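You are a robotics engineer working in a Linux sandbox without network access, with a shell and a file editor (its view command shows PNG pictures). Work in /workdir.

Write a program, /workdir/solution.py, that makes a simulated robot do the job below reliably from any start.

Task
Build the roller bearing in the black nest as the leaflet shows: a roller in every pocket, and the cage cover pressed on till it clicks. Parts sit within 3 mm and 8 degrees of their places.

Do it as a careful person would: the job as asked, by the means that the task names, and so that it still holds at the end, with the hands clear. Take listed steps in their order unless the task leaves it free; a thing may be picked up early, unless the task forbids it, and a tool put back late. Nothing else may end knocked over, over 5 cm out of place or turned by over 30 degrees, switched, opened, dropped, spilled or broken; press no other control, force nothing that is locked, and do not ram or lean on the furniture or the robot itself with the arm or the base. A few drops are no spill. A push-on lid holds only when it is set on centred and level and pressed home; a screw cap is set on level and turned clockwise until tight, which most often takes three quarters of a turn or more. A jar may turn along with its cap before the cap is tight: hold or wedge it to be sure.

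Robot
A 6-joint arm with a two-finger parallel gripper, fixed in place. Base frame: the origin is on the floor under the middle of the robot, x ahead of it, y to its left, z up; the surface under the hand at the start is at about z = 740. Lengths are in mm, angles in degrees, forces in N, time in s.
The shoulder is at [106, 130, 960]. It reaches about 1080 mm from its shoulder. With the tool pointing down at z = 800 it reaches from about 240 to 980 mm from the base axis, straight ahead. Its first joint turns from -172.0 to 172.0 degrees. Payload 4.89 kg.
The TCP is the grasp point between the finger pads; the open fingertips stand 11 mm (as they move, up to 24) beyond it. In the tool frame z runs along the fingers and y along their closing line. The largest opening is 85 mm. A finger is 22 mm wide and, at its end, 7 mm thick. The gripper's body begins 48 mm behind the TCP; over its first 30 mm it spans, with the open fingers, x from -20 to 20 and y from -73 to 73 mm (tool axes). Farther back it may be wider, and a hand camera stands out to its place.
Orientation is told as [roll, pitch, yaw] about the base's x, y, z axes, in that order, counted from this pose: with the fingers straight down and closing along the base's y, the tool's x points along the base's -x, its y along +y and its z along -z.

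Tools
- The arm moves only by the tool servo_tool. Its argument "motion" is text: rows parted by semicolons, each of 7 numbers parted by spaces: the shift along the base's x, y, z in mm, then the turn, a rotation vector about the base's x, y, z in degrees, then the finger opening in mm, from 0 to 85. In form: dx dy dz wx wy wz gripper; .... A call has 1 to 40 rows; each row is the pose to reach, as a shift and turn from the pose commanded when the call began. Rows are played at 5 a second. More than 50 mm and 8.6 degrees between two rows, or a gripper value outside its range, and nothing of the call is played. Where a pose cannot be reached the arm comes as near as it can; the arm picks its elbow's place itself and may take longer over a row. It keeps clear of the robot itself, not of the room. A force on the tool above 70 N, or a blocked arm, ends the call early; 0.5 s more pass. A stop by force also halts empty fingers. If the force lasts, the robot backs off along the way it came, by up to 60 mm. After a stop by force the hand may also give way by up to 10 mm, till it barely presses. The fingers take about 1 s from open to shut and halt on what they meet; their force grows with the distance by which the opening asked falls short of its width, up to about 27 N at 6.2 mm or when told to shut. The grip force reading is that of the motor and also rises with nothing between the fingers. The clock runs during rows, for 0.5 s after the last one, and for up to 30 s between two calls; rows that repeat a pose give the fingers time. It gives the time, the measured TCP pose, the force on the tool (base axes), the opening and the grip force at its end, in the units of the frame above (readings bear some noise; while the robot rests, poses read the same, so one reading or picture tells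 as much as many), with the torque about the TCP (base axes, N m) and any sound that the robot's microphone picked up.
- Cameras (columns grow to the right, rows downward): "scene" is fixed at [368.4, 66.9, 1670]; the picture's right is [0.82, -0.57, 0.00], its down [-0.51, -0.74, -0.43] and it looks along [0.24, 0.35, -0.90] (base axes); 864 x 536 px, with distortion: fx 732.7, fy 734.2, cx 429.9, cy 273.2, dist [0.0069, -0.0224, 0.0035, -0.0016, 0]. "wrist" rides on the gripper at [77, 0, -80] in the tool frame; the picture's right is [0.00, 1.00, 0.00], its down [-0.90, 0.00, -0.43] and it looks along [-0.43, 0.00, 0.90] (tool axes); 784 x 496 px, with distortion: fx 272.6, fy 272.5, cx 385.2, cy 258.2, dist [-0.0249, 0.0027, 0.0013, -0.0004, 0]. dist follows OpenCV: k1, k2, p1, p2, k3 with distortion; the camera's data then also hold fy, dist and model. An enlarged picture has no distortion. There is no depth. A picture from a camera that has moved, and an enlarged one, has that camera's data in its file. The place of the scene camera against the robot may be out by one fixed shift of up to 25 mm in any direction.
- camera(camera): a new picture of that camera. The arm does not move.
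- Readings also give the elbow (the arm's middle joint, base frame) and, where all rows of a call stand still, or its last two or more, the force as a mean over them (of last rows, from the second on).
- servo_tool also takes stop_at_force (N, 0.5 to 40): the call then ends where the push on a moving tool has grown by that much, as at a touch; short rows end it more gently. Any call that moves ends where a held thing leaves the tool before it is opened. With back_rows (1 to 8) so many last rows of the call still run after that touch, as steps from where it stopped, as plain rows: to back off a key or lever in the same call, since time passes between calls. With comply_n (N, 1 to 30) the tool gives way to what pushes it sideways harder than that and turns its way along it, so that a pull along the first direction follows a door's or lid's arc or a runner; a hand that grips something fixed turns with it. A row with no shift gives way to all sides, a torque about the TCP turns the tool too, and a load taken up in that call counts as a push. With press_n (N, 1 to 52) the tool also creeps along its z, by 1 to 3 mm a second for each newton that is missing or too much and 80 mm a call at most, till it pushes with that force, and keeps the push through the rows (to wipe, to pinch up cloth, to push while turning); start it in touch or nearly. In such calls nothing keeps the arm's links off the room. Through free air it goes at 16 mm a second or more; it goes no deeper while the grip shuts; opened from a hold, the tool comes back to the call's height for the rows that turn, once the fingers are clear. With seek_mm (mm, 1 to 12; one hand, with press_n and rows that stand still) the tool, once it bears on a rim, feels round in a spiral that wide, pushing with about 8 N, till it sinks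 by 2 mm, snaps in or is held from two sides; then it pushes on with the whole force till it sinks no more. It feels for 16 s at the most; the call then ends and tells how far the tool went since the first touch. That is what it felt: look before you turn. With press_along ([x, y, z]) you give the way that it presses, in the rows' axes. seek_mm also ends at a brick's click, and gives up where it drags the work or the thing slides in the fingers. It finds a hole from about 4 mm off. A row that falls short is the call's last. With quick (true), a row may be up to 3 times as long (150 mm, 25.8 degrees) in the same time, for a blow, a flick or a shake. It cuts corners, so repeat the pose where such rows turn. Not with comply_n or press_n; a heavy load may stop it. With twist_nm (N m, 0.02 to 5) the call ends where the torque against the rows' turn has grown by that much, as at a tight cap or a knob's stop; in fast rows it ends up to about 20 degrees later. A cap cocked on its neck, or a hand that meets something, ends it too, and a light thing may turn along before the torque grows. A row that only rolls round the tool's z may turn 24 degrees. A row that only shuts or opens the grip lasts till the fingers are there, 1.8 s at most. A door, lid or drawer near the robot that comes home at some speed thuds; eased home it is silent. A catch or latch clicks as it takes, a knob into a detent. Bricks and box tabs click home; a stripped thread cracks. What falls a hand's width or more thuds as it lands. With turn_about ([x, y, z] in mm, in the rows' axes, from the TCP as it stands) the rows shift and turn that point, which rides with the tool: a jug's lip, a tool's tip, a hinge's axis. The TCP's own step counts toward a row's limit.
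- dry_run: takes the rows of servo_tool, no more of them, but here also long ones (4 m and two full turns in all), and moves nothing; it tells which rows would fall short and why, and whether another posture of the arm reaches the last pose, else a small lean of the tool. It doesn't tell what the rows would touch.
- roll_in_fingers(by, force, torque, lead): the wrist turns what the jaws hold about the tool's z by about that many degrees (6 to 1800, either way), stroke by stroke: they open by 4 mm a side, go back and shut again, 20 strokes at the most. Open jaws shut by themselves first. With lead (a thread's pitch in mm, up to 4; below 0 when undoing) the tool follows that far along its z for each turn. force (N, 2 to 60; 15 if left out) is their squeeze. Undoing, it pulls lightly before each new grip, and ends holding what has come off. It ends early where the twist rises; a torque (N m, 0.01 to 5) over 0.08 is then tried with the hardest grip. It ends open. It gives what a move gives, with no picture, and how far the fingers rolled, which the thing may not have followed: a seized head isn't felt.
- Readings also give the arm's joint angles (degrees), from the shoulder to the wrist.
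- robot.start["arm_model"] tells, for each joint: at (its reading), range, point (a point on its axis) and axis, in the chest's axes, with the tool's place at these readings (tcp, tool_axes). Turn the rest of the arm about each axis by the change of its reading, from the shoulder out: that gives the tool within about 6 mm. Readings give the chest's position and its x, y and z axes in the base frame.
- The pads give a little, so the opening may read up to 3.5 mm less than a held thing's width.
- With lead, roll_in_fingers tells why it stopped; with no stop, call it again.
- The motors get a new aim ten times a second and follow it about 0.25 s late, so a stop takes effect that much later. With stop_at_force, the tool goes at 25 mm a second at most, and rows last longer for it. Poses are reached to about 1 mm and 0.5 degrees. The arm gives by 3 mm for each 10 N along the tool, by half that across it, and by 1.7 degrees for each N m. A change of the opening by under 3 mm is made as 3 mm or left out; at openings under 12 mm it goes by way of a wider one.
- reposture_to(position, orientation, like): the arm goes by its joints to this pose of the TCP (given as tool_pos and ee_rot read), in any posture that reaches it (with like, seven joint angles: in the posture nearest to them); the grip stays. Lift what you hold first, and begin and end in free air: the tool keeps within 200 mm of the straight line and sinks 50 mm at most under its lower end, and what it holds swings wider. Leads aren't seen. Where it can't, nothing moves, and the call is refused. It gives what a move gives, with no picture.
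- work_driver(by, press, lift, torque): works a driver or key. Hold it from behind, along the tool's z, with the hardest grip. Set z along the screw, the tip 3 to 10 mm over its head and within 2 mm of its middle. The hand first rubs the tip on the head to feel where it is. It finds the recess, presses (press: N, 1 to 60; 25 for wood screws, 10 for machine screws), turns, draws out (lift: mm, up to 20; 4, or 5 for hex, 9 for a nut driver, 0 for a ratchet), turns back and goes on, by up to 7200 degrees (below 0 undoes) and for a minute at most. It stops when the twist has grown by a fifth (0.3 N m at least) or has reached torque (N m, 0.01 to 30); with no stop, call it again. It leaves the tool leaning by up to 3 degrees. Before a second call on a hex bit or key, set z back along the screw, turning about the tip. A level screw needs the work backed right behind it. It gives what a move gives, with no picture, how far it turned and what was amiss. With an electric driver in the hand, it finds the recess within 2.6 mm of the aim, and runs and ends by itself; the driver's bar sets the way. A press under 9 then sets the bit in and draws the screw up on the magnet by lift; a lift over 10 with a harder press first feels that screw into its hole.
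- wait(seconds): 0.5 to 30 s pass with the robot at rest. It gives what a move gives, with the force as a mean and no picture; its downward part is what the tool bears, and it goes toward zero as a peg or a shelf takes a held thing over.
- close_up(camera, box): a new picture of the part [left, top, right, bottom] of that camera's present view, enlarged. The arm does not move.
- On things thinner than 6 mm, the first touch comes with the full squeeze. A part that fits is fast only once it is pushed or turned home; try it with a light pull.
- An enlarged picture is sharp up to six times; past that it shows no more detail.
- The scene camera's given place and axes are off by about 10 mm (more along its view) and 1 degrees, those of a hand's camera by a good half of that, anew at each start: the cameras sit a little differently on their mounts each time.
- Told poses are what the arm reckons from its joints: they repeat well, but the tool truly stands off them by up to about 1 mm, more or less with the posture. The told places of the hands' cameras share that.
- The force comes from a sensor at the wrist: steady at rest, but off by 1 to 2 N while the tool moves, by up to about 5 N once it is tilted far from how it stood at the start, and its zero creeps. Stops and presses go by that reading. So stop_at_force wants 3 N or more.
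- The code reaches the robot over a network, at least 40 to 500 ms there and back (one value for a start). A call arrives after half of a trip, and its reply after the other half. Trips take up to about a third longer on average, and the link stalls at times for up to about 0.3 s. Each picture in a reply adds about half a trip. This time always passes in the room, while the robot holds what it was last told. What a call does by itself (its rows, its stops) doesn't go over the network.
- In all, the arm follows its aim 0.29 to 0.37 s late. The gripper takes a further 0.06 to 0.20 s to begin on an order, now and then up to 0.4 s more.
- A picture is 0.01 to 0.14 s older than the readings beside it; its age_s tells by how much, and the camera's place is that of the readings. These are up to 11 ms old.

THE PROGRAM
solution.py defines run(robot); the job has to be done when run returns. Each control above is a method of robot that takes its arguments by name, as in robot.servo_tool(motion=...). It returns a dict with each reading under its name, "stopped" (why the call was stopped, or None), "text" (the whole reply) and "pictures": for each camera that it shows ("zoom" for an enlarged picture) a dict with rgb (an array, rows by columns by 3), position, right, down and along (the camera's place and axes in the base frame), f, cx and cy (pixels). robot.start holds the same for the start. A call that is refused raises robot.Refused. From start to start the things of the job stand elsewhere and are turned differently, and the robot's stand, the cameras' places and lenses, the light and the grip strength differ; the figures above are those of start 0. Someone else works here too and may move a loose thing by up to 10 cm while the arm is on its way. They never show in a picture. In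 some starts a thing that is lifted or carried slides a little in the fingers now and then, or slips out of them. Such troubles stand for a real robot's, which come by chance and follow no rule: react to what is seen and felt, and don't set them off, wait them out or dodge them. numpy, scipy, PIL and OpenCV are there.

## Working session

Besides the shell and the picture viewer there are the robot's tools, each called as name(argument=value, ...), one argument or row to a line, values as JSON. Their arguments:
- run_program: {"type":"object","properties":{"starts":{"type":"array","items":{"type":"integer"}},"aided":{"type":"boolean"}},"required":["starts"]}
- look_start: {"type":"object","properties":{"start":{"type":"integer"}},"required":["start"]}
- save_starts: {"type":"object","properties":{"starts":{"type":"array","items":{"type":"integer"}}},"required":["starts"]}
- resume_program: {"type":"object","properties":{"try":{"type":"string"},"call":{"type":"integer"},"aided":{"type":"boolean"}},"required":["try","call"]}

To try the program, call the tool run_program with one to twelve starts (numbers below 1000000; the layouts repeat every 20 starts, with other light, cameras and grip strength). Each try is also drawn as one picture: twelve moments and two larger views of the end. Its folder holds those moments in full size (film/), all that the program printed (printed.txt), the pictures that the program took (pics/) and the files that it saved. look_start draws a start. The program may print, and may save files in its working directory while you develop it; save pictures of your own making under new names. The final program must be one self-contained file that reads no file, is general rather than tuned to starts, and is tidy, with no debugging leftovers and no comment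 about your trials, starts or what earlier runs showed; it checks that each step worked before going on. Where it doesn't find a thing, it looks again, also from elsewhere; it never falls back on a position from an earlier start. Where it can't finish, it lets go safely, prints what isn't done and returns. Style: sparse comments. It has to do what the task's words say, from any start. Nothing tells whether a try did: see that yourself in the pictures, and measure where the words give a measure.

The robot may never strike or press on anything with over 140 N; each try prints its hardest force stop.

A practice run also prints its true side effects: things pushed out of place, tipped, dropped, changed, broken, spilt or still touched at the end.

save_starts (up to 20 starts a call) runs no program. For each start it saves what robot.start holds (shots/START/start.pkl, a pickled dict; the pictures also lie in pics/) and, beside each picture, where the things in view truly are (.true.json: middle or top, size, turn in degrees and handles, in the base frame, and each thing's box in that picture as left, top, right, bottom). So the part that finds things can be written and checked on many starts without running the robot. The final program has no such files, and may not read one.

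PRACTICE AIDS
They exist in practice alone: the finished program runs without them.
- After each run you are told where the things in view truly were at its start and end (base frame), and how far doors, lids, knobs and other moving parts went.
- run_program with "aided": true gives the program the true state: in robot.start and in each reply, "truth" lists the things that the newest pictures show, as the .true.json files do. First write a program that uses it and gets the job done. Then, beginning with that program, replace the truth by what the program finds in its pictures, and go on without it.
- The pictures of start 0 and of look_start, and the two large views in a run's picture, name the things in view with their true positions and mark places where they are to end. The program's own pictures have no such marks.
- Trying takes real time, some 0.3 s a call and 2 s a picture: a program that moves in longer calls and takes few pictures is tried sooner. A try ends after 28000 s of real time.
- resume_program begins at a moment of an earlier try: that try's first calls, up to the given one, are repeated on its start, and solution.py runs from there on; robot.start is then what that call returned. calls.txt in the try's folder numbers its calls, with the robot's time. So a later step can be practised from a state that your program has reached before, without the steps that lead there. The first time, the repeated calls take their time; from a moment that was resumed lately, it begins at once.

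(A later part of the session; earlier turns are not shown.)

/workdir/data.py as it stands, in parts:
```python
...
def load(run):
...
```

View /workdir/runs/019_start211/film.png

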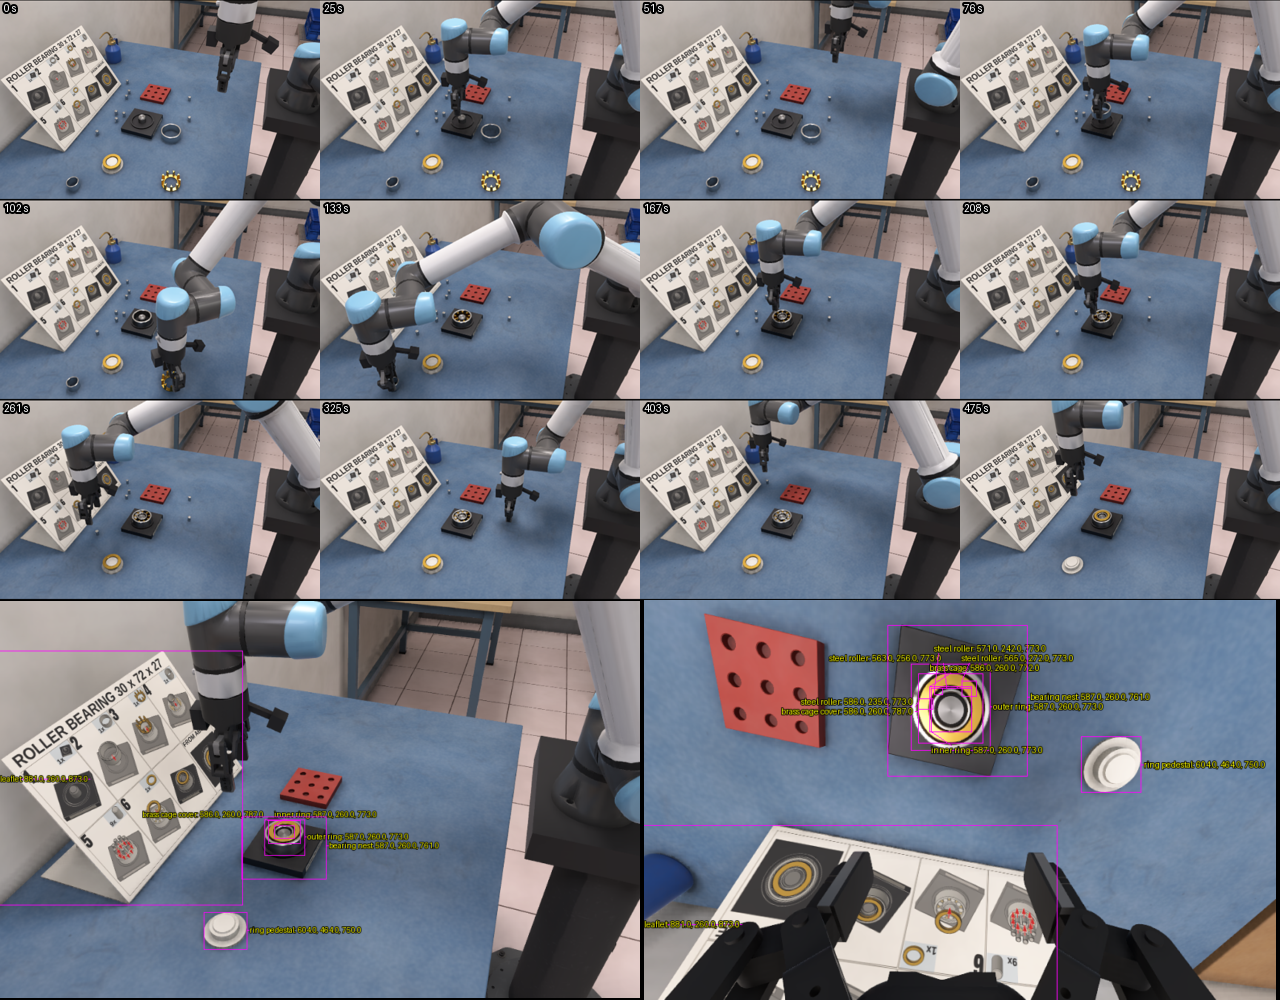

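run_program(
  starts=[300,301,302,303,304,305,306,307,308,309],
)

```text
start 300: the program ran to its end; ended at 397 s after 267 calls; force stops 0; side effects: none; picture: runs/020_start300/film.png
truly, at the start (base frame, mm): outer ring middle [521.0, 493.0, 753.0], turned -20.0 degrees; inner ring middle [536.0, 618.0, 753.0], turned 179.0 degrees; brass cage middle [750.0, 460.0, 752.0], turned -164.0 degrees; steel roller middle [507.0, 393.0, 750.0], turned 33.0 degrees; steel roller middle [737.0, 237.0, 750.0], turned -80.0 degrees; steel roller middle [521.0, 342.0, 750.0], turned -32.0 degrees; steel roller middle [776.0, 128.0, 750.0], turned 26.0 degrees; steel roller middle [784.0, 300.0, 750.0], turned -161.0 degrees; steel roller middle [518.0, 162.0, 750.0], turned -60.0 degrees; steel roller middle [772.0, 333.0, 750.0], turned -32.0 degrees; steel roller middle [635.0, 477.0, 750.0], turned 92.0 degrees; steel roller middle [678.0, 57.0, 750.0], turned 4.0 degrees; brass cage cover middle [699.0, 589.0, 760.0], turned -121.0 degrees; roller holder middle [657.0, 170.0, 747.0], turned -90.0 degrees
truly, at the end (base frame, mm): outer ring middle [637.0, 360.0, 773.0], turned -37.0 degrees; inner ring middle [637.0, 360.0, 773.0], turned 155.0 degrees; brass cage middle [637.0, 360.0, 772.0], turned -170.0 degrees; steel roller middle [616.0, 373.0, 773.0], turned 25.0 degrees; steel roller middle [637.0, 336.0, 773.0], turned -52.0 degrees; steel roller middle [613.0, 355.0, 773.0], turned -35.0 degrees; steel roller middle [658.0, 372.0, 773.0], turned 57.0 degrees; steel roller middle [652.0, 342.0, 773.0], turned -153.0 degrees; steel roller middle [622.0, 341.0, 773.0], turned -23.0 degrees; steel roller middle [661.0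, 356.0, 773.0], turned 17.0 degrees; steel roller middle [629.0, 383.0, 773.0], turned 77.0 degrees; steel roller middle [646.0, 383.0, 773.0], turned 35.0 degrees; brass cage cover middle [637.0, 360.0, 787.0], turned -137.0 degrees; bearing nest middle [637.0, 360.0, 761.0], turned -90.0 degrees; leaflet middle [911.0, 365.0, 873.0], turned -90.0 degrees; ring pedestal middle [699.0, 589.0, 750.0], turned -121.0 degrees
The bearing is built and its cover has clicked home.

start 301: the program ran to its end; ended at 533 s after 342 calls; force stops 0; side effects: none; picture: runs/020_start301/film.png
truly, at the start (base frame, mm): outer ring middle [574.0, 720.0, 753.0], turned -175.0 degrees; inner ring middle [651.0, 476.0, 753.0], turned 83.0 degrees; brass cage middle [524.0, 559.0, 752.0], turned -68.0 degrees; steel roller middle [435.0, 443.0, 750.0], turned 88.0 degrees; steel roller middle [523.0, 186.0, 746.0], turned 66.0 degrees; steel roller middle [706.0, 262.0, 750.0], turned -60.0 degrees; steel roller middle [552.0, 109.0, 757.0], turned 157.0 degrees; steel roller middle [450.0, 341.0, 750.0], turned -70.0 degrees; steel roller middle [727.0, 329.0, 750.0], turned -53.0 degrees; steel roller middle [543.0, 447.0, 750.0], turned -142.0 degrees; steel roller middle [587.0, 268.0, 750.0], turned 55.0 degrees; steel roller middle [674.0, 325.0, 750.0], turned 5.0 degrees; brass cage cover middle [662.0, 581.0, 760.0], turned -76.0 degrees; roller holder middle [591.0, 135.0, 747.0], turned -101.0 degrees; oil can middle [917.0, -10.0, 833.0], turned -82.0 degrees; bearing nest middle [587.0, 360.0, 761.0], turned -90.0 degrees
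truly, at the end (base frame, mm): outer ring middle [587.0, 360.0, 773.0], turned 162.0 degrees; inner ring middle [587.0, 360.0, 773.0], turned 74.0 degrees; brass cage middle [587.0, 360.0, 772.0], turned -90.0 degrees; steel roller middle [566.0, 372.0, 773.0], turned 81.0 degrees; steel roller middle [572.0, 341.0, 773.0], turned -7.0 degrees; steel roller middle [603.0, 341.0, 773.0], turned -36.0 degrees; steel roller middle [608.0, 373.0, 773.0], turned 179.0 degrees; steel roller middle [563.0, 355.0, 773.0], turned -64.0 degrees; steel roller middle [595.0, 383.0, 773.0], turned 16.0 degrees; steel roller middle [579.0, 383.0, 773.0], turned 162.0 degrees; steel roller middle [588.0, 336.0, 773.0], turned 38.0 degrees; steel roller middle [611.0, 356.0, 773.0], turned 5.0 degrees; brass cage cover middle [587.0, 360.0, 787.0], turned -91.0 degrees; bearing nest middle [587.0, 360.0, 761.0], turned -90.0 degrees; leaflet middle [857.0, 360.0, 873.0], turned -91.0 degrees; ring pedestal middle [662.0, 581.0, 750.0], turned -76.0 degrees
The bearing is built and its cover has clicked home.

start 302: the program ran to its end; ended at 409 s after 279 calls; force stops 0; side effects: none; picture: runs/020_start302/film.png
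truly, at the start (base frame, mm): outer ring middle [705.0, 501.0, 753.0], turned -167.0 degrees; inner ring middle [483.0, 447.0, 753.0], turned -115.0 degrees; brass cage middle [676.0, 718.0, 752.0], turned -6.0 degrees; steel roller middle [756.0, 218.0, 750.0], turned -26.0 degrees; steel roller middle [530.0, 376.0, 750.0], turned -81.0 degrees; steel roller middle [734.0, 39.0, 750.0], turned 86.0 degrees; steel roller middle [737.0, 110.0, 750.0], turned 16.0 degrees; steel roller middle [787.0, 197.0, 750.0], turned -27.0 degrees; steel roller middle [455.0, 195.0, 750.0], turned 107.0 degrees; steel roller middle [807.0, 365.0, 750.0], turned 109.0 degrees; steel roller middle [778.0, 462.0, 750.0], turned 46.0 degrees; steel roller middle [568.0, 247.0, 750.0], turned 36.0 degrees; brass cage cover middle [674.0, 611.0, 760.0], turned -85.0 degrees; roller holder middle [657.0, 170.0, 747.0], turned -90.0 degrees
truly, at the end (base frame, mm): outer ring middle [637.0, 360.0, 773.0], turned -176.0 degrees; inner ring middle [637.0, 360.0, 773.0], turned -132.0 degrees; brass cage middle [638.0, 360.0, 772.0], turned -11.0 degrees; steel roller middle [653.0, 341.0, 773.0], turned -14.0 degrees; steel roller middle [613.0, 356.0, 773.0], turned -95.0 degrees; steel roller middle [616.0, 372.0, 773.0], turned 119.0 degrees; steel roller middle [647.0, 382.0, 773.0], turned 36.0 degrees; steel roller middle [661.0, 355.0, 773.0], turned -25.0 degrees; steel roller middle [637.0, 336.0, 773.0], turned 122.0 degrees; steel roller middle [629.0, 384.0, 773.0], turned 126.0 degrees; steel roller middle [659.0, 371.0, 773.0], turned 44.0 degrees; steel roller middle [622.0, 341.0, 773.0], turned 43.0 degrees; brass cage cover middle [638.0, 360.0, 787.0], turned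 -102.0 degrees; bearing nest middle [637.0, 360.0, 761.0], turned -90.0 degrees; leaflet middle [931.0, 360.0, 873.0], turned -90.0 degrees; roller holder middle [657.0, 170.0, 747.0], turned -90.0 degrees
The bearing is built and its cover has clicked home.

start 303: the program ran to its end; ended at 503 s after 272 calls; force stops 0; side effects: none; picture: runs/020_start303/film.png
truly, at the start (base frame, mm): outer ring middle [536.0, 436.0, 753.0], turned 91.0 degrees; inner ring middle [510.0, 555.0, 753.0], turned -97.0 degrees; brass cage middle [673.0, 442.0, 752.0], turned -91.0 degrees; steel roller middle [742.0, 463.0, 750.0], turned -135.0 degrees; steel roller middle [387.0, 295.0, 750.0], turned -90.0 degrees; steel roller middle [607.0, 221.0, 750.0], turned 22.0 degrees; steel roller middle [737.0, 389.0, 750.0], turned -7.0 degrees; steel roller middle [556.0, 44.0, 750.0], turned -57.0 degrees; steel roller middle [421.0, 288.0, 750.0], turned -30.0 degrees; steel roller middle [615.0, 479.0, 750.0], turned -176.0 degrees; steel roller middle [731.0, 116.0, 750.0], turned 128.0 degrees; steel roller middle [671.0, 0.0, 750.0], turned 37.0 degrees; brass cage cover middle [673.0, 559.0, 760.0], turned -87.0 degrees
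truly, at the end (base frame, mm): outer ring middle [587.0, 310.0, 773.0], turned 78.0 degrees; inner ring middle [587.0, 310.0, 773.0], turned -117.0 degrees; brass cage middle [587.0, 310.0, 772.0], turned -90.0 degrees; steel roller middle [611.0, 305.0, 773.0], turned -139.0 degrees; steel roller middle [566.0, 321.0, 773.0], turned -92.0 degrees; steel roller middle [587.0, 285.0, 773.0], turned -29.0 degrees; steel roller middle [608.0, 322.0, 773.0], turned -21.0 degrees; steel roller middle [571.0, 290.0, 773.0], turned 36.0 degrees; steel roller middle [563.0, 305.0, 773.0], turned -45.0 degrees; steel roller middle [595.0, 333.0, 773.0], turned 173.0 degrees; steel roller middle [602.0, 291.0, 773.0], turned 137.0 degrees; steel roller middle [578.0, 332.0, 773.0], turned 77.0 degrees; brass cage cover middle [587.0, 310.0, 787.0], turned -100.0 degrees; bearing nest middle [587.0, 310.0, 761.0], turned -90.0 degrees; leaflet middle [872.0, 271.0, 873.0], turned -91.0 degrees; roller holder middle [607.0, 120.0, 747.0], turned -90.0 degrees
The bearing is built and its cover has clicked home.

start 304: the program ran to its end; ended at 428 s after 267 calls; force stops 0; side effects: none; picture: runs/020_start304/film.png
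truly, at the start (base frame, mm): outer ring middle [412.0, 580.0, 753.0], turned 78.0 degrees; inner ring middle [428.0, 369.0, 753.0], turned 70.0 degrees; brass cage middle [672.0, 478.0, 752.0], turned 21.0 degrees; steel roller middle [440.0, 478.0, 750.0], turned 148.0 degrees; steel roller middle [714.0, 395.0, 750.0], turned -132.0 degrees; steel roller middle [699.0, 156.0, 750.0], turned 174.0 degrees; steel roller middle [544.0, 455.0, 750.0], turned 150.0 degrees; steel roller middle [606.0, 80.0, 750.0], turned 0.0 degrees; steel roller middle [434.0, 313.0, 750.0], turned 40.0 degrees; steel roller middle [488.0, 244.0, 750.0], turned 54.0 degrees; steel roller middle [482.0, 460.0, 750.0], turned 55.0 degrees; steel roller middle [731.0, 307.0, 750.0], turned 141.0 degrees; brass cage cover middle [614.0, 591.0, 760.0], turned -119.0 degrees; bearing nest middle [587.0, 360.0, 761.0], turned -90.0 degrees; roller holder middle [607.0, 170.0, 747.0], turned -90.0 degrees; ring pedestal middle [614.0, 591.0, 750.0], turned -119.0 degrees
truly, at the end (base frame, mm): outer ring middle [587.0, 360.0, 773.0], turned 55.0 degrees; inner ring middle [587.0, 360.0, 773.0], turned 62.0 degrees; brass cage middle [587.0, 359.0, 772.0], turned -10.0 degrees; steel roller middle [596.0, 383.0, 773.0], turned 123.0 degrees; steel roller middle [609.0, 371.0, 773.0], turned -127.0 degrees; steel roller middle [602.0, 340.0, 773.0], turned -175.0 degrees; steel roller middle [587.0, 336.0, 773.0], turned 35.0 degrees; steel roller middle [563.0, 355.0, 773.0], turned 27.0 degrees; steel roller middle [571.0, 341.0, 773.0], turned 56.0 degrees; steel roller middle [565.0, 371.0, 773.0], turned 27.0 degrees; steel roller middle [611.0, 355.0, 773.0], turned 143.0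 degrees; brass cage cover middle [587.0, 359.0, 787.0], turned -134.0 degrees; bearing nest middle [587.0, 360.0, 761.0], turned -90.0 degrees; leaflet middle [874.0, 368.0, 873.0], turned -89.0 degrees; ring pedestal middle [614.0, 591.0, 750.0], turned -119.0 degrees; roller holder middle [607.0, 170.0, 747.0], turned -90.0 degrees
The bearing is built and its cover has clicked home.

start 305: the program ran to its end; ended at 411 s after 276 calls; force stops 0; side effects: none; picture: runs/020_start305/film.png
truly, at the start (base frame, mm): outer ring middle [580.0, 691.0, 753.0], turned -171.0 degrees; inner ring middle [670.0, 760.0, 753.0], turned -92.0 degrees; brass cage middle [819.0, 524.0, 752.0], turned -69.0 degrees; steel roller middle [520.0, 273.0, 750.0], turned 98.0 degrees; steel roller middle [832.0, 383.0, 750.0], turned 52.0 degrees; steel roller middle [590.0, 299.0, 750.0], turned 156.0 degrees; steel roller middle [659.0, 108.0, 750.0], turned -28.0 degrees; steel roller middle [790.0, 391.0, 750.0], turned -67.0 degrees; steel roller middle [588.0, 248.0, 750.0], turned -171.0 degrees; steel roller middle [496.0, 186.0, 750.0], turned -154.0 degrees; steel roller middle [801.0, 245.0, 750.0], turned -124.0 degrees; steel roller middle [568.0, 422.0, 750.0], turned -108.0 degrees; brass cage cover middle [749.0, 627.0, 760.0], turned -62.0 degrees
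truly, at the end (base frame, mm): outer ring middle [687.0, 410.0, 773.0], turned 167.0 degrees; inner ring middle [687.0, 410.0, 773.0], turned -114.0 degrees; brass cage middle [688.0, 410.0, 772.0], turned -50.0 degrees; steel roller middle [704.0, 392.0, 773.0], turned 55.0 degrees; steel roller middle [672.0, 391.0, 773.0], turned 176.0 degrees; steel roller middle [696.0, 433.0, 773.0], turned -16.0 degrees; steel roller middle [712.0, 406.0, 773.0], turned -66.0 degrees; steel roller middle [688.0, 385.0, 773.0], turned -173.0 degrees; steel roller middle [679.0, 433.0, 773.0], turned -146.0 degrees; steel roller middle [708.0, 422.0, 773.0], turned -108.0 degrees; steel roller middle [663.0, 405.0, 773.0], turned -119.0 degrees; brass cage cover middle [688.0, 410.0, 787.0], turned -75.0 degrees; bearing nest middle [687.0, 410.0, 761.0], turned -90.0 degrees; leaflet middle [981.0, 410.0, 873.0], turned -90.0 degrees; ring pedestal middle [749.0, 627.0, 750.0], turned -62.0 degrees; roller holder middle [707.0, 220.0, 747.0], turned -90.0 degrees
The bearing is built and its cover has clicked home.

start 306: the program ran to its end; ended at 596 s after 340 calls; force stops 0; side effects: none; picture: runs/020_start306/film.png
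truly, at the start (base frame, mm): outer ring middle [340.0, 509.0, 753.0], turned -173.0 degrees; inner ring middle [376.0, 723.0, 753.0], turned -4.0 degrees; brass cage middle [646.0, 723.0, 752.0], turned -16.0 degrees; steel roller middle [625.0, 501.0, 750.0], turned 161.0 degrees; steel roller middle [509.0, 475.0, 750.0], turned -169.0 degrees; steel roller middle [730.0, 725.0, 750.0], turned -25.0 degrees; steel roller middle [393.0, 678.0, 750.0], turned 77.0 degrees; steel roller middle [625.0, 432.0, 750.0], turned 179.0 degrees; steel roller middle [572.0, 673.0, 750.0], turned -108.0 degrees; steel roller middle [522.0, 711.0, 750.0], turned 11.0 degrees; steel roller middle [457.0, 744.0, 750.0], turned 103.0 degrees; steel roller middle [793.0, 652.0, 750.0], turned 33.0 degrees; brass cage cover middle [185.0, 633.0, 760.0], turned -16.0 degrees
truly, at the end (base frame, mm): outer ring middle [490.0, 587.0, 773.0], turned -174.0 degrees; inner ring middle [490.0, 587.0, 773.0], turned -20.0 degrees; brass cage middle [490.0, 587.0, 772.0], turned -40.0 degrees; steel roller middle [509.0, 571.0, 773.0], turned 166.0 degrees; steel roller middle [494.0, 563.0, 773.0], turned -162.0 degrees; steel roller middle [467.0, 596.0, 773.0], turned -7.0 degrees; steel roller middle [477.0, 566.0, 773.0], turned 94.0 degrees; steel roller middle [514.0, 586.0, 773.0], turned -169.0 degrees; steel roller middle [509.0, 602.0, 773.0], turned -101.0 degrees; steel roller middle [495.0, 611.0, 773.0], turned 9.0 degrees; steel roller middle [478.0, 608.0, 773.0], turned 84.0 degrees; steel roller middle [467.0, 578.0, 773.0], turned 24.0 degrees; brass cage cover middle [490.0, 587.0, 787.0], turned 19.0 degrees; bearing nest middle [490.0, 587.0, 761.0], turned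 0.0 degrees; roller holder middle [680.0, 607.0, 747.0], turned 0.0 degrees; leaflet middle [478.0, 880.0, 873.0], turned 0.0 degrees
The bearing is built and its cover has clicked home.

start 307: the program ran to its end; ended at 431 s after 273 calls; force stops 0; side effects: none; picture: runs/020_start307/film.png
truly, at the start (base frame, mm): outer ring middle [468.0, 568.0, 753.0], turned 178.0 degrees; inner ring middle [619.0, 412.0, 753.0], turned 117.0 degrees; brass cage middle [707.0, 395.0, 752.0], turned -103.0 degrees; steel roller middle [490.0, 173.0, 750.0], turned 46.0 degrees; steel roller middle [452.0, 276.0, 750.0], turned -51.0 degrees; steel roller middle [555.0, 149.0, 750.0], turned 23.0 degrees; steel roller middle [516.0, -41.0, 750.0], turned -118.0 degrees; steel roller middle [523.0, 157.0, 750.0], turned 90.0 degrees; steel roller middle [717.0, 106.0, 750.0], turned 131.0 degrees; steel roller middle [458.0, 336.0, 750.0], turned -132.0 degrees; steel roller middle [627.0, 346.0, 750.0], turned -106.0 degrees; steel roller middle [698.0, 228.0, 750.0], turned -25.0 degrees; brass cage cover middle [584.0, 582.0, 760.0], turned -53.0 degrees; roller holder middle [607.0, 70.0, 747.0], turned -90.0 degrees; bearing nest middle [587.0, 260.0, 761.0], turned -90.0 degrees; oil can middle [917.0, -110.0, 833.0], turned -82.0 degrees
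truly, at the end (base frame, mm): outer ring middle [587.0, 260.0, 773.0], turned 146.0 degrees; inner ring middle [587.0, 260.0, 773.0], turned 108.0 degrees; brass cage middle [588.0, 260.0, 772.0], turned -130.0 degrees; steel roller middle [564.0, 256.0, 773.0], turned 42.0 degrees; steel roller middle [567.0, 273.0, 773.0], turned -63.0 degrees; steel roller middle [588.0, 235.0, 773.0], turned 106.0 degrees; steel roller middle [609.0, 272.0, 773.0], turned -93.0 degrees; steel roller middle [572.0, 240.0, 773.0], turned 107.0 degrees; steel roller middle [604.0, 241.0, 773.0], turned 142.0 degrees; steel roller middle [580.0, 283.0, 773.0], turned -151.0 degrees; steel roller middle [597.0, 282.0, 773.0], turned -169.0 degrees; steel roller middle [612.0, 256.0, 773.0], turned -20.0 degrees; brass cage cover middle [588.0, 260.0, 787.0], turned -76.0 degrees; bearing nest middle [587.0, 260.0, 761.0], turned -90.0 degrees; leaflet middle [862.0, 331.0, 873.0], turned -90.0 degrees; roller holder middle [607.0, 70.0, 747.0], turned -90.0 degrees
The bearing is built and its cover has clicked home.

start 308: the program ran to its end; ended at 429 s after 283 calls; force stops 0; side effects: none; picture: runs/020_start308/film.png
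truly, at the start (base frame, mm): outer ring middle [686.0, 726.0, 753.0], turned -60.0 degrees; inner ring middle [560.0, 407.0, 753.0], turned 72.0 degrees; brass cage middle [540.0, 496.0, 752.0], turned 62.0 degrees; steel roller middle [529.0, 165.0, 750.0], turned -19.0 degrees; steel roller middle [724.0, 53.0, 750.0], turned 178.0 degrees; steel roller middle [632.0, 5.0, 750.0], turned 129.0 degrees; steel roller middle [782.0, 436.0, 750.0], turned 107.0 degrees; steel roller middle [596.0, 242.0, 750.0], turned -18.0 degrees; steel roller middle [671.0, 265.0, 750.0], turned -169.0 degrees; steel roller middle [709.0, 258.0, 750.0], turned -177.0 degrees; steel roller middle [612.0, 203.0, 750.0], turned 89.0 degrees; steel roller middle [553.0, 307.0, 750.0], turned -88.0 degrees; brass cage cover middle [767.0, 585.0, 760.0], turned -94.0 degrees; roller holder middle [707.0, 170.0, 747.0], turned -90.0 degrees; bearing nest middle [687.0, 360.0, 761.0], turned -90.0 degrees
truly, at the end (base frame, mm): outer ring middle [686.0, 360.0, 773.0], turned -78.0 degrees; inner ring middle [687.0, 360.0, 773.0], turned 61.0 degrees; brass cage middle [687.0, 360.0, 772.0], turned -9.0 degrees; steel roller middle [695.0, 383.0, 773.0], turned 6.0 degrees; steel roller middle [710.0, 356.0, 773.0], turned -144.0 degrees; steel roller middle [678.0, 383.0, 773.0], turned 168.0 degrees; steel roller middle [708.0, 372.0, 773.0], turned 93.0 degrees; steel roller middle [671.0, 341.0, 773.0], turned -14.0 degrees; steel roller middle [687.0, 336.0, 773.0], turned -83.0 degrees; steel roller middle [702.0, 341.0, 773.0], turned -144.0 degrees; steel roller middle [664.0, 372.0, 773.0], turned 94.0 degrees; steel roller middle [663.0, 355.0, 773.0], turned -82.0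 degrees; brass cage cover middle [687.0, 360.0, 787.0], turned -105.0 degrees; bearing nest middle [687.0, 360.0, 761.0], turned -90.0 degrees; leaflet middle [945.0, 471.0, 873.0], turned -82.0 degrees; ring pedestal middle [767.0, 585.0, 750.0], turned -94.0 degrees
The bearing is built and its cover has clicked home.

start 309: the program ran to its end; ended at 395 s after 268 calls; force stops 0; side effects: none; picture: runs/020_start309/film.png
truly, at the start (base frame, mm): outer ring middle [467.0, 624.0, 753.0], turned -147.0 degrees; inner ring middle [603.0, 596.0, 753.0], turned -71.0 degrees; brass cage middle [765.0, 436.0, 752.0], turned 29.0 degrees; steel roller middle [697.0, 560.0, 750.0], turned -12.0 degrees; steel roller middle [433.0, 298.0, 750.0], turned -92.0 degrees; steel roller middle [503.0, 357.0, 750.0], turned -94.0 degrees; steel roller middle [727.0, 337.0, 750.0], turned 133.0 degrees; steel roller middle [776.0, 324.0, 750.0], turned 160.0 degrees; steel roller middle [478.0, 316.0, 750.0], turned -117.0 degrees; steel roller middle [571.0, 73.0, 750.0], turned -130.0 degrees; steel roller middle [720.0, 280.0, 750.0], turned -157.0 degrees; steel roller middle [528.0, 273.0, 750.0], turned 61.0 degrees; brass cage cover middle [701.0, 634.0, 760.0], turned -118.0 degrees; bearing nest middle [637.0, 360.0, 761.0], turned -90.0 degrees; roller holder middle [657.0, 170.0, 747.0], turned -90.0 degrees; ring pedestal middle [701.0, 634.0, 750.0], turned -118.0 degrees
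truly, at the end (base frame, mm): outer ring middle [637.0, 360.0, 773.0], turned -172.0 degrees; inner ring middle [636.0, 360.0, 773.0], turned -87.0 degrees; brass cage middle [637.0, 360.0, 772.0], turned 30.0 degrees; steel roller middle [645.0, 384.0, 773.0], turned -60.0 degrees; steel roller middle [637.0, 335.0, 773.0], turned -92.0 degrees; steel roller middle [612.0, 356.0, 773.0], turned -101.0 degrees; steel roller middle [661.0, 356.0, 773.0], turned 150.0 degrees; steel roller middle [658.0, 372.0, 773.0], turned 172.0 degrees; steel roller middle [615.0, 372.0, 773.0], turned -132.0 degrees; steel roller middle [628.0, 383.0, 773.0], turned -106.0 degrees; steel roller middle [653.0, 341.0, 773.0], turned -154.0 degrees; steel roller middle [621.0, 341.0, 773.0], turned 71.0 degrees; brass cage cover middle [637.0, 360.0, 787.0], turned -136.0 degrees; bearing nest middle [637.0, 360.0, 761.0], turned -90.0 degrees; leaflet middle [932.0, 341.0, 873.0], turned -90.0 degrees; roller holder middle [657.0, 170.0, 747.0], turned -90.0 degrees
The bearing is built and its cover has clicked home.
```

```bash
cd /workdir && sed -n 1,60p runs/019_start211/calls.txt | cut -c1-220; for d in runs/019_start*; do echo $d $(wc -l < $d/calls.txt) $(grep -ci "left the tool" $d/calls.txt) $(grep -ci "thud" $d/calls.txt); done
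```

```text
1 3.0 s servo_tool
2 3.2 s camera
3 4.5 s servo_tool
4 6.5 s servo_tool
5 6.8 s close_up
6 9.9 s servo_tool
7 10.1 s close_up
8 13.2 s servo_tool
9 13.4 s close_up
10 19.0 s servo_tool
11 19.3 s close_up
12 24.9 s servo_tool
13 25.1 s close_up
14 30.8 s servo_tool
15 31.0 s close_up
16 36.5 s servo_tool
17 36.8 s camera
18 40.2 s servo_tool
19 40.4 s camera
20 43.4 s servo_tool
21 43.6 s camera
22 47.0 s servo_tool
23 47.2 s camera
24 50.6 s servo_tool
25 50.9 s camera
26 53.9 s servo_tool
27 54.1 s camera
28 57.7 s servo_tool
29 57.9 s camera
30 58.5 s close_up
31 61.9 s servo_tool
32 62.1 s camera
33 62.9 s close_up
34 65.1 s servo_tool
35 65.4 s close_up
36 68.8 s servo_tool
37 70.8 s servo_tool
38 73.3 s servo_tool
39 75.8 s servo_tool
40 76.0 s camera
41 76.5 s close_up
42 78.4 s servo_tool
43 83.2 s servo_tool
44 84.9 s servo_tool
45 86.2 s servo_tool
46 87.6 s servo_tool
47 87.9 s camera
48 88.5 s close_up
49 92.8 s servo_tool
50 93.2 s camera
51 94.0 s close_up
52 97.3 s servo_tool
53 98.7 s servo_tool
54 98.9 s close_up
55 102.0 s servo_tool
56 104.1 s servo_tool
57 106.5 s servo_tool
58 110.2 s servo_tool
59 110.4 s camera
60 110.9 s close_up
runs/019_start210 271 0 0
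runs/019_start211 294 0 0
runs/019_start212 275 0 0
runs/019_start213 269 0 0
runs/019_start214 285 0 0
runs/019_start215 272 0 0
runs/019_start216 277 0 0
runs/019_start217 270 0 0
runs/019_start218 281 0 0
runs/019_start219 267 0 0
```

```bash
cd /workdir && for s in 304 305 301 306; do echo == $s; ls runs/020_start$s/pics | grep -v json | tail -14 | tr '\n' ' '; echo; ls runs/020_start$s/pics | grep -c png; ls runs/020_start$s/film | tr '\n' ' '; echo; done; cat runs/020_start304/pics/$(ls runs/020_start304/pics | grep json | tail -1) | head -c 900
```

```text
== 304
266_zoom.png 272_wrist.png 273_zoom.png 278_wrist.png 279_zoom.png 282_wrist.png 283_zoom.png 286_zoom.png 291_wrist.png 292_zoom.png 299_wrist.png 300_zoom.png 306_wrist.png 307_zoom.png 
110
00_0s.png 01_24s.png 02_48s.png 03_67s.png 04_94s.png 05_119s.png 06_149s.png 07_189s.png 08_237s.png 09_278s.png 10_346s.png 11_428s.png 
== 305
275_zoom.png 280_wrist.png 281_zoom.png 287_wrist.png 288_zoom.png 290_wrist.png 291_zoom.png 294_zoom.png 300_wrist.png 301_zoom.png 306_wrist.png 307_zoom.png 313_wrist.png 314_zoom.png 
112
00_0s.png 01_24s.png 02_47s.png 03_66s.png 04_92s.png 05_120s.png 06_151s.png 07_191s.png 08_239s.png 09_280s.png 10_347s.png 11_411s.png 
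== 301
346_zoom.png 351_wrist.png 352_zoom.png 357_wrist.png 358_zoom.png 361_wrist.png 362_zoom.png 365_zoom.png 370_wrist.png 371_zoom.png 377_wrist.png 378_zoom.png 385_wrist.png 386_zoom.png 
128
00_0s.png 01_23s.png 02_46s.png 03_78s.png 04_106s.png 05_134s.png 06_170s.png 07_215s.png 08_268s.png 09_355s.png 10_443s.png 11_533s.png 
== 306
346_wrist.png 347_zoom.png 349_zoom.png 356_wrist.png 357_zoom.png 359_wrist.png 360_zoom.png 364_zoom.png 369_wrist.png 370_zoom.png 376_wrist.png 377_zoom.png 384_wrist.png 385_zoom.png 
133
00_0s.png 01_26s.png 02_61s.png 03_87s.png 04_111s.png 05_144s.png 06_190s.png 07_238s.png 08_298s.png 09_378s.png 10_499s.png 11_596s.png 
{"position": [587.4, 358.6, 924.0], "right": [-0.3731, 0.9279, -0.002], "down": [0.8374, 0.3376, 0.4297], "along": [0.3993, 0.1586, -0.9029], "f": 588.9, "cx": 341.8, "cy": 575.0, "age_s": 0.035}
```

View /workdir/runs/020_start301/film.png

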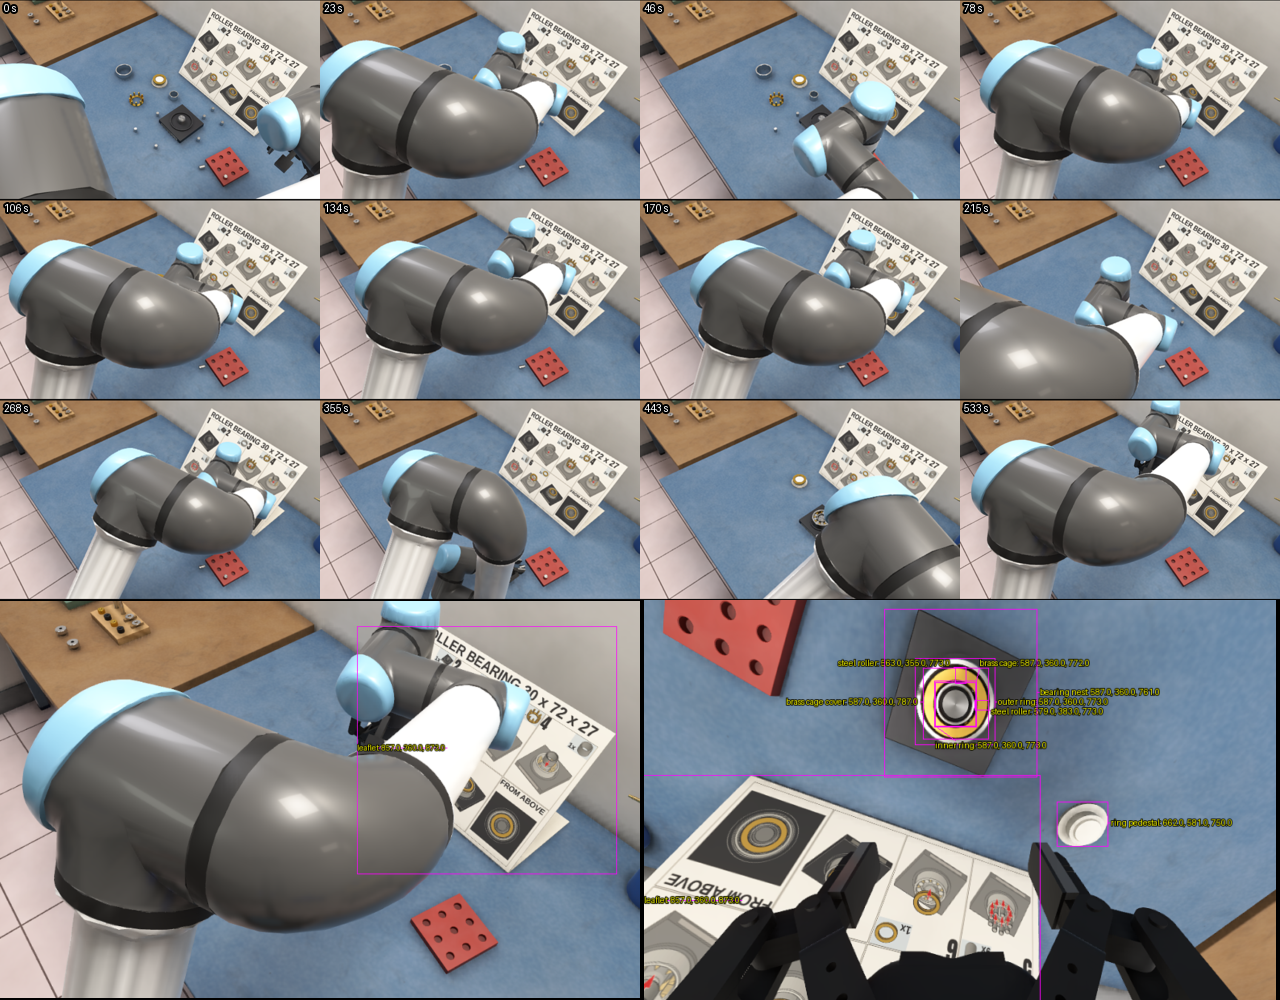

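View /workdir/runs/020_start306/film.png

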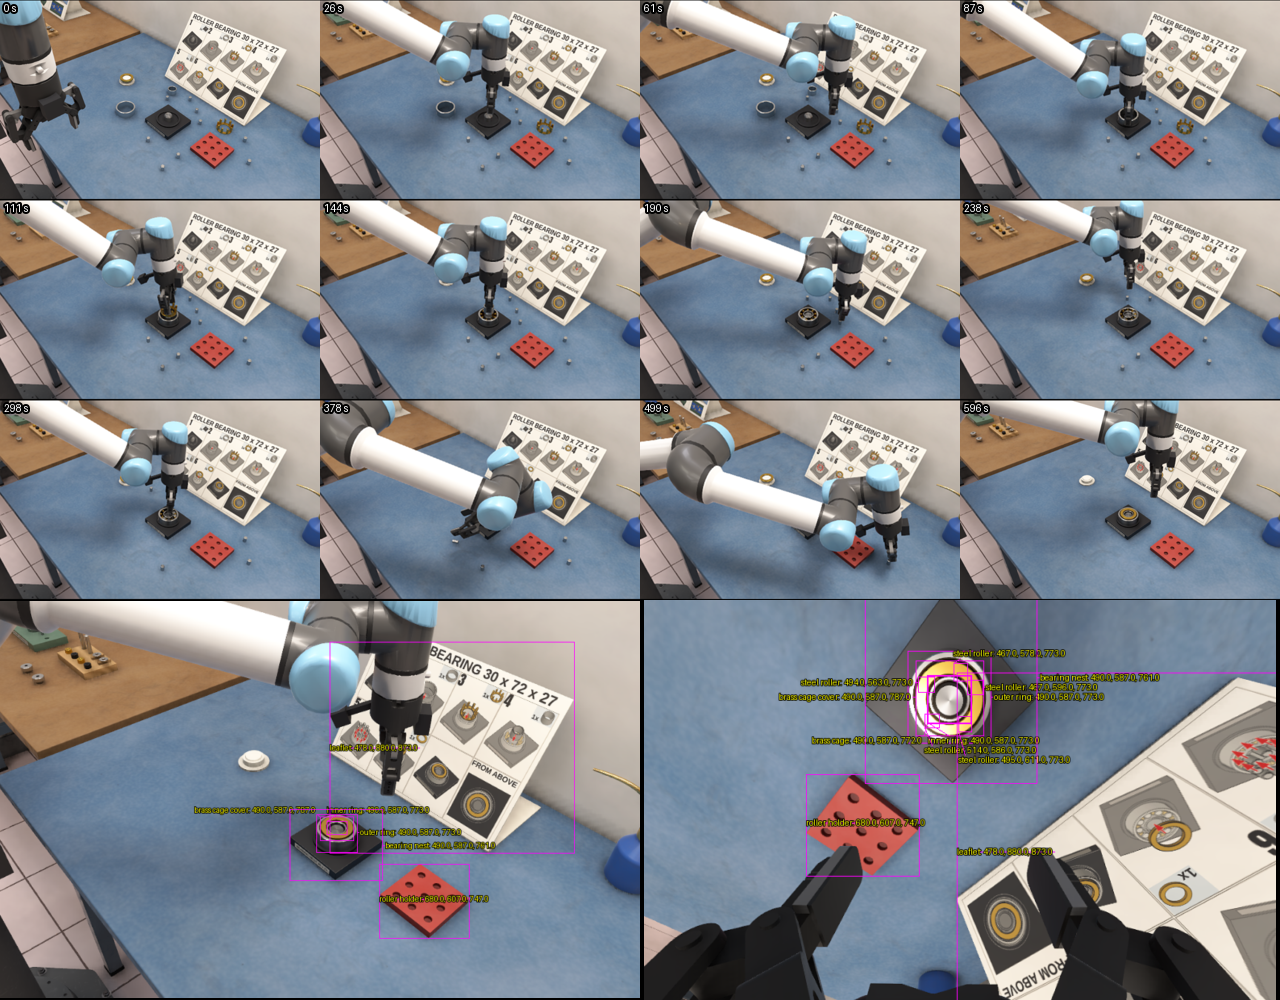

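```bash
cd /workdir && cat > sheet.py <<'E'
import sys, glob, os
from PIL import Image, ImageDraw
def sheet(files, out, w=256, h=170, cols=6):
    rows=(len(files)+cols-1)//cols
    S=Image.new('RGB',(cols*w,rows*h))
    for k,f in enumerate(files):
        im=Image.open(f).convert('RGB'); im.thumbnail((w,h))
        ImageDraw.Draw(im).text((2,2),f.split('start')[1].replace('/pics',''),fill=(255,255,0))
        S.paste(im,((k%cols)*w,(k//cols)*h))
    S.save(out)
def pics(run): return sorted(glob.glob(f'runs/{run}/pics/*.png'))
if __name__=='__main__':
    sheet(['runs/020_start304/pics/279_zoom.png','runs/020_start304/pics/273_zoom.png','runs/020_start305/pics/281_zoom.png','runs/020_start305/pics/288_zoom.png'],'/tmp/a.png',640,420,2)
    p=pics('020_start306'); sheet(p[56:104],'/tmp/b.png')
E
python3 sheet.py
```

```text
(no output)
```

View /tmp/a.png

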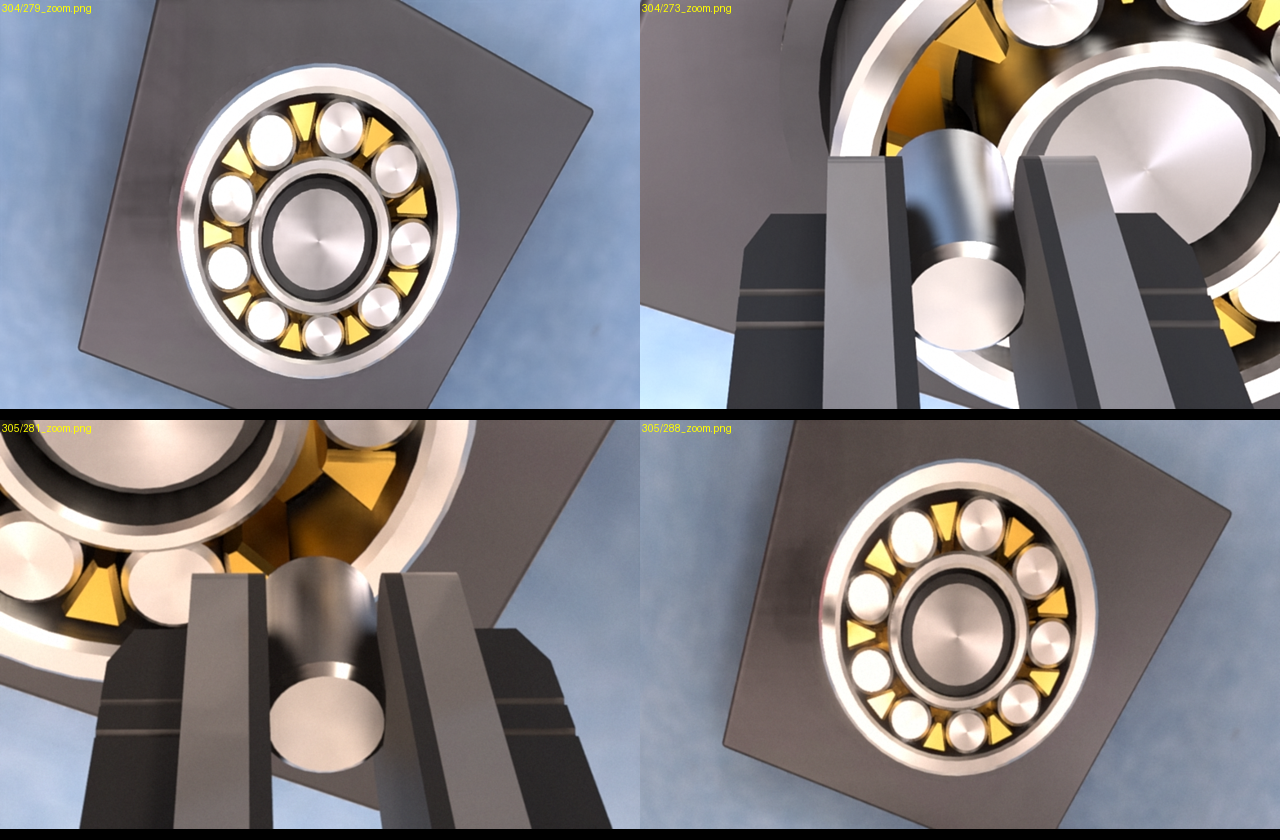

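View /tmp/b.png

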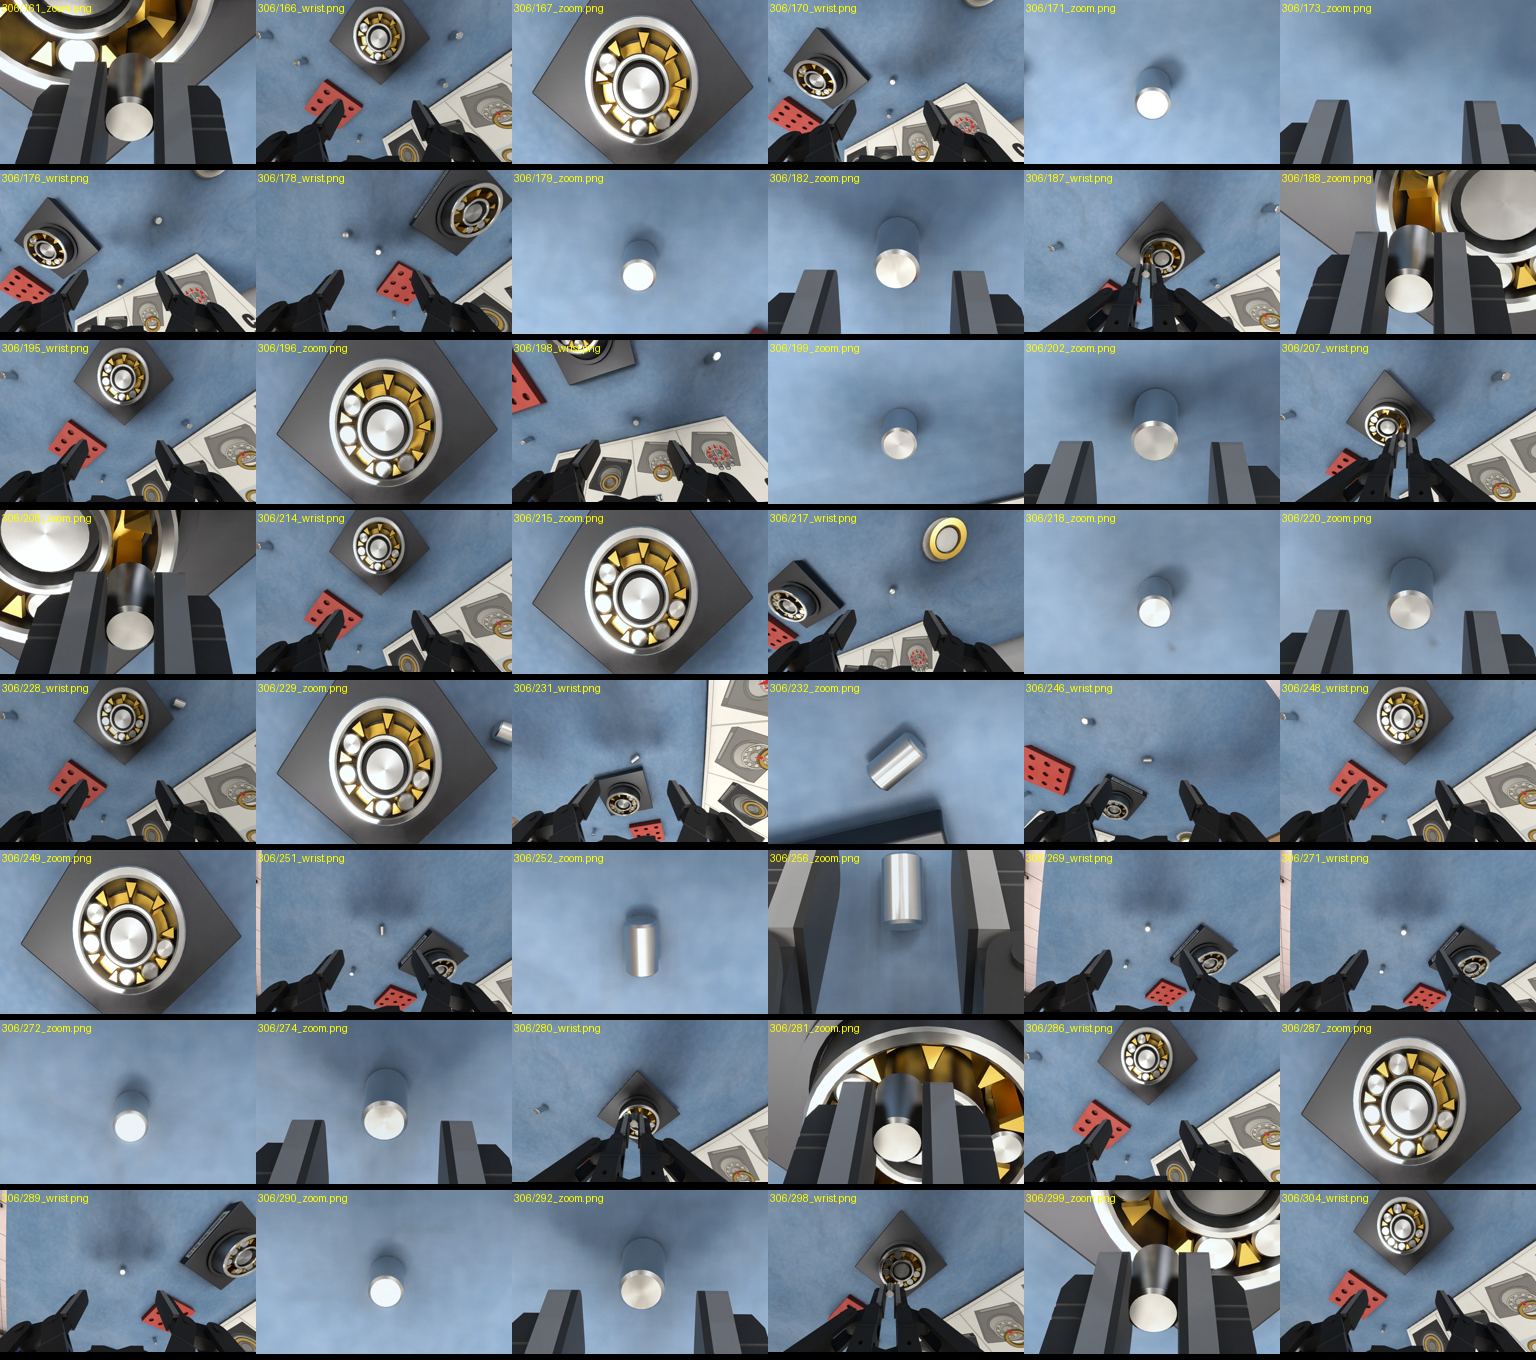

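```bash
cd /workdir && cat > /tmp/ev.py <<'E'
import glob, json, numpy as np, re, os
for d in sorted(glob.glob('runs/019_start*')+glob.glob('runs/020_start*')):
    js=sorted(glob.glob(d+'/pics/*.json'))
    js=[j for j in js if 'true' not in j and 'scene' not in j]
    info=[(os.path.basename(j)[:3],'w' if 'wrist' in j else 'z',json.load(open(j))) for j in js]
    end=np.array(info[-1][2]['position'])
    s='';idx=[]
    for n,k,c in info:
        p=np.array(c['position'])
        if k=='w' and np.linalg.norm(p-end)<4: k='I'
        s+=k; idx.append(n)
    parts=re.split('(?=I)',s)
    pos=np.cumsum([0]+[len(x) for x in parts])
    odd=[(k,idx[pos[k]],x) for k,x in enumerate(parts) if k>0 and x!='Izwzzwz' and not(k>=len(parts)-2 and x=='Iz')]
    print(d[5:],len(parts)-1,odd)
E
python3 /tmp/ev.py
```

```text
019_start210 15 []
019_start211 15 [(5, '126', 'Izwzzwzwzwzwz'), (6, '165', 'Izwzzwzwz')]
019_start212 14 [(9, '207', 'Izwzzwzwzwzzwz')]
019_start213 15 []
019_start214 15 [(6, '143', 'Izwzzwzwzwzwz')]
019_start215 15 []
019_start216 15 [(1, '039', 'Izwzzwwzzwz')]
019_start217 15 [(13, '279', 'Izzwzzwz')]
019_start218 14 [(4, '107', 'Izwzzwwzzwz'), (10, '236', 'Izwzzwzwzwzzwz')]
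019_start219 15 []
020_start300 15 []
020_start301 16 [(5, '126', 'Izwzzwzwz'), (8, '192', 'Izwzz'), (9, '206', 'Izwzwwzzwz'), (11, '263', 'Izwzzwwzzwz'), (13, '321', 'Izwzzwwzzwz')]
020_start302 15 [(8, '183', 'Izwzzwzwz'), (12, '265', 'Izwzzwzwz')]
020_start303 15 []
020_start304 15 []
020_start305 15 [(9, '204', 'Izwzzwzwz')]
020_start306 18 [(7, '166', 'Izwzzwwzzwz'), (9, '214', 'Izwzz'), (10, '228', 'Izwzw'), (11, '248', 'Izwzzwwzzwz'), (15, '342', 'Izwzz')]
020_start307 15 [(11, '242', 'Izwzzwzwz')]
020_start308 16 [(1, '039', 'Izwzzw'), (2, '056', 'Izz'), (6, '131', 'Izwzzwwzzwz')]
020_start309 15 []
```

```bash
cd /workdir && python3 - <<'E'
from sheet import *
def seg(run,start,n):
    p=[f for f in pics(run) if int(os.path.basename(f)[:3])>=start and 'scene' not in f]
    return p[:n]
sheet(seg('019_start212',207,18)[2:14]+seg('019_start218',236,18)[2:14]+seg('020_start301',192,14)[2:14]+seg('020_start306',342,8)[2:8]+seg('020_start308',39,14)[2:14],'/tmp/c.png')
E
```

```text
(no output)
```

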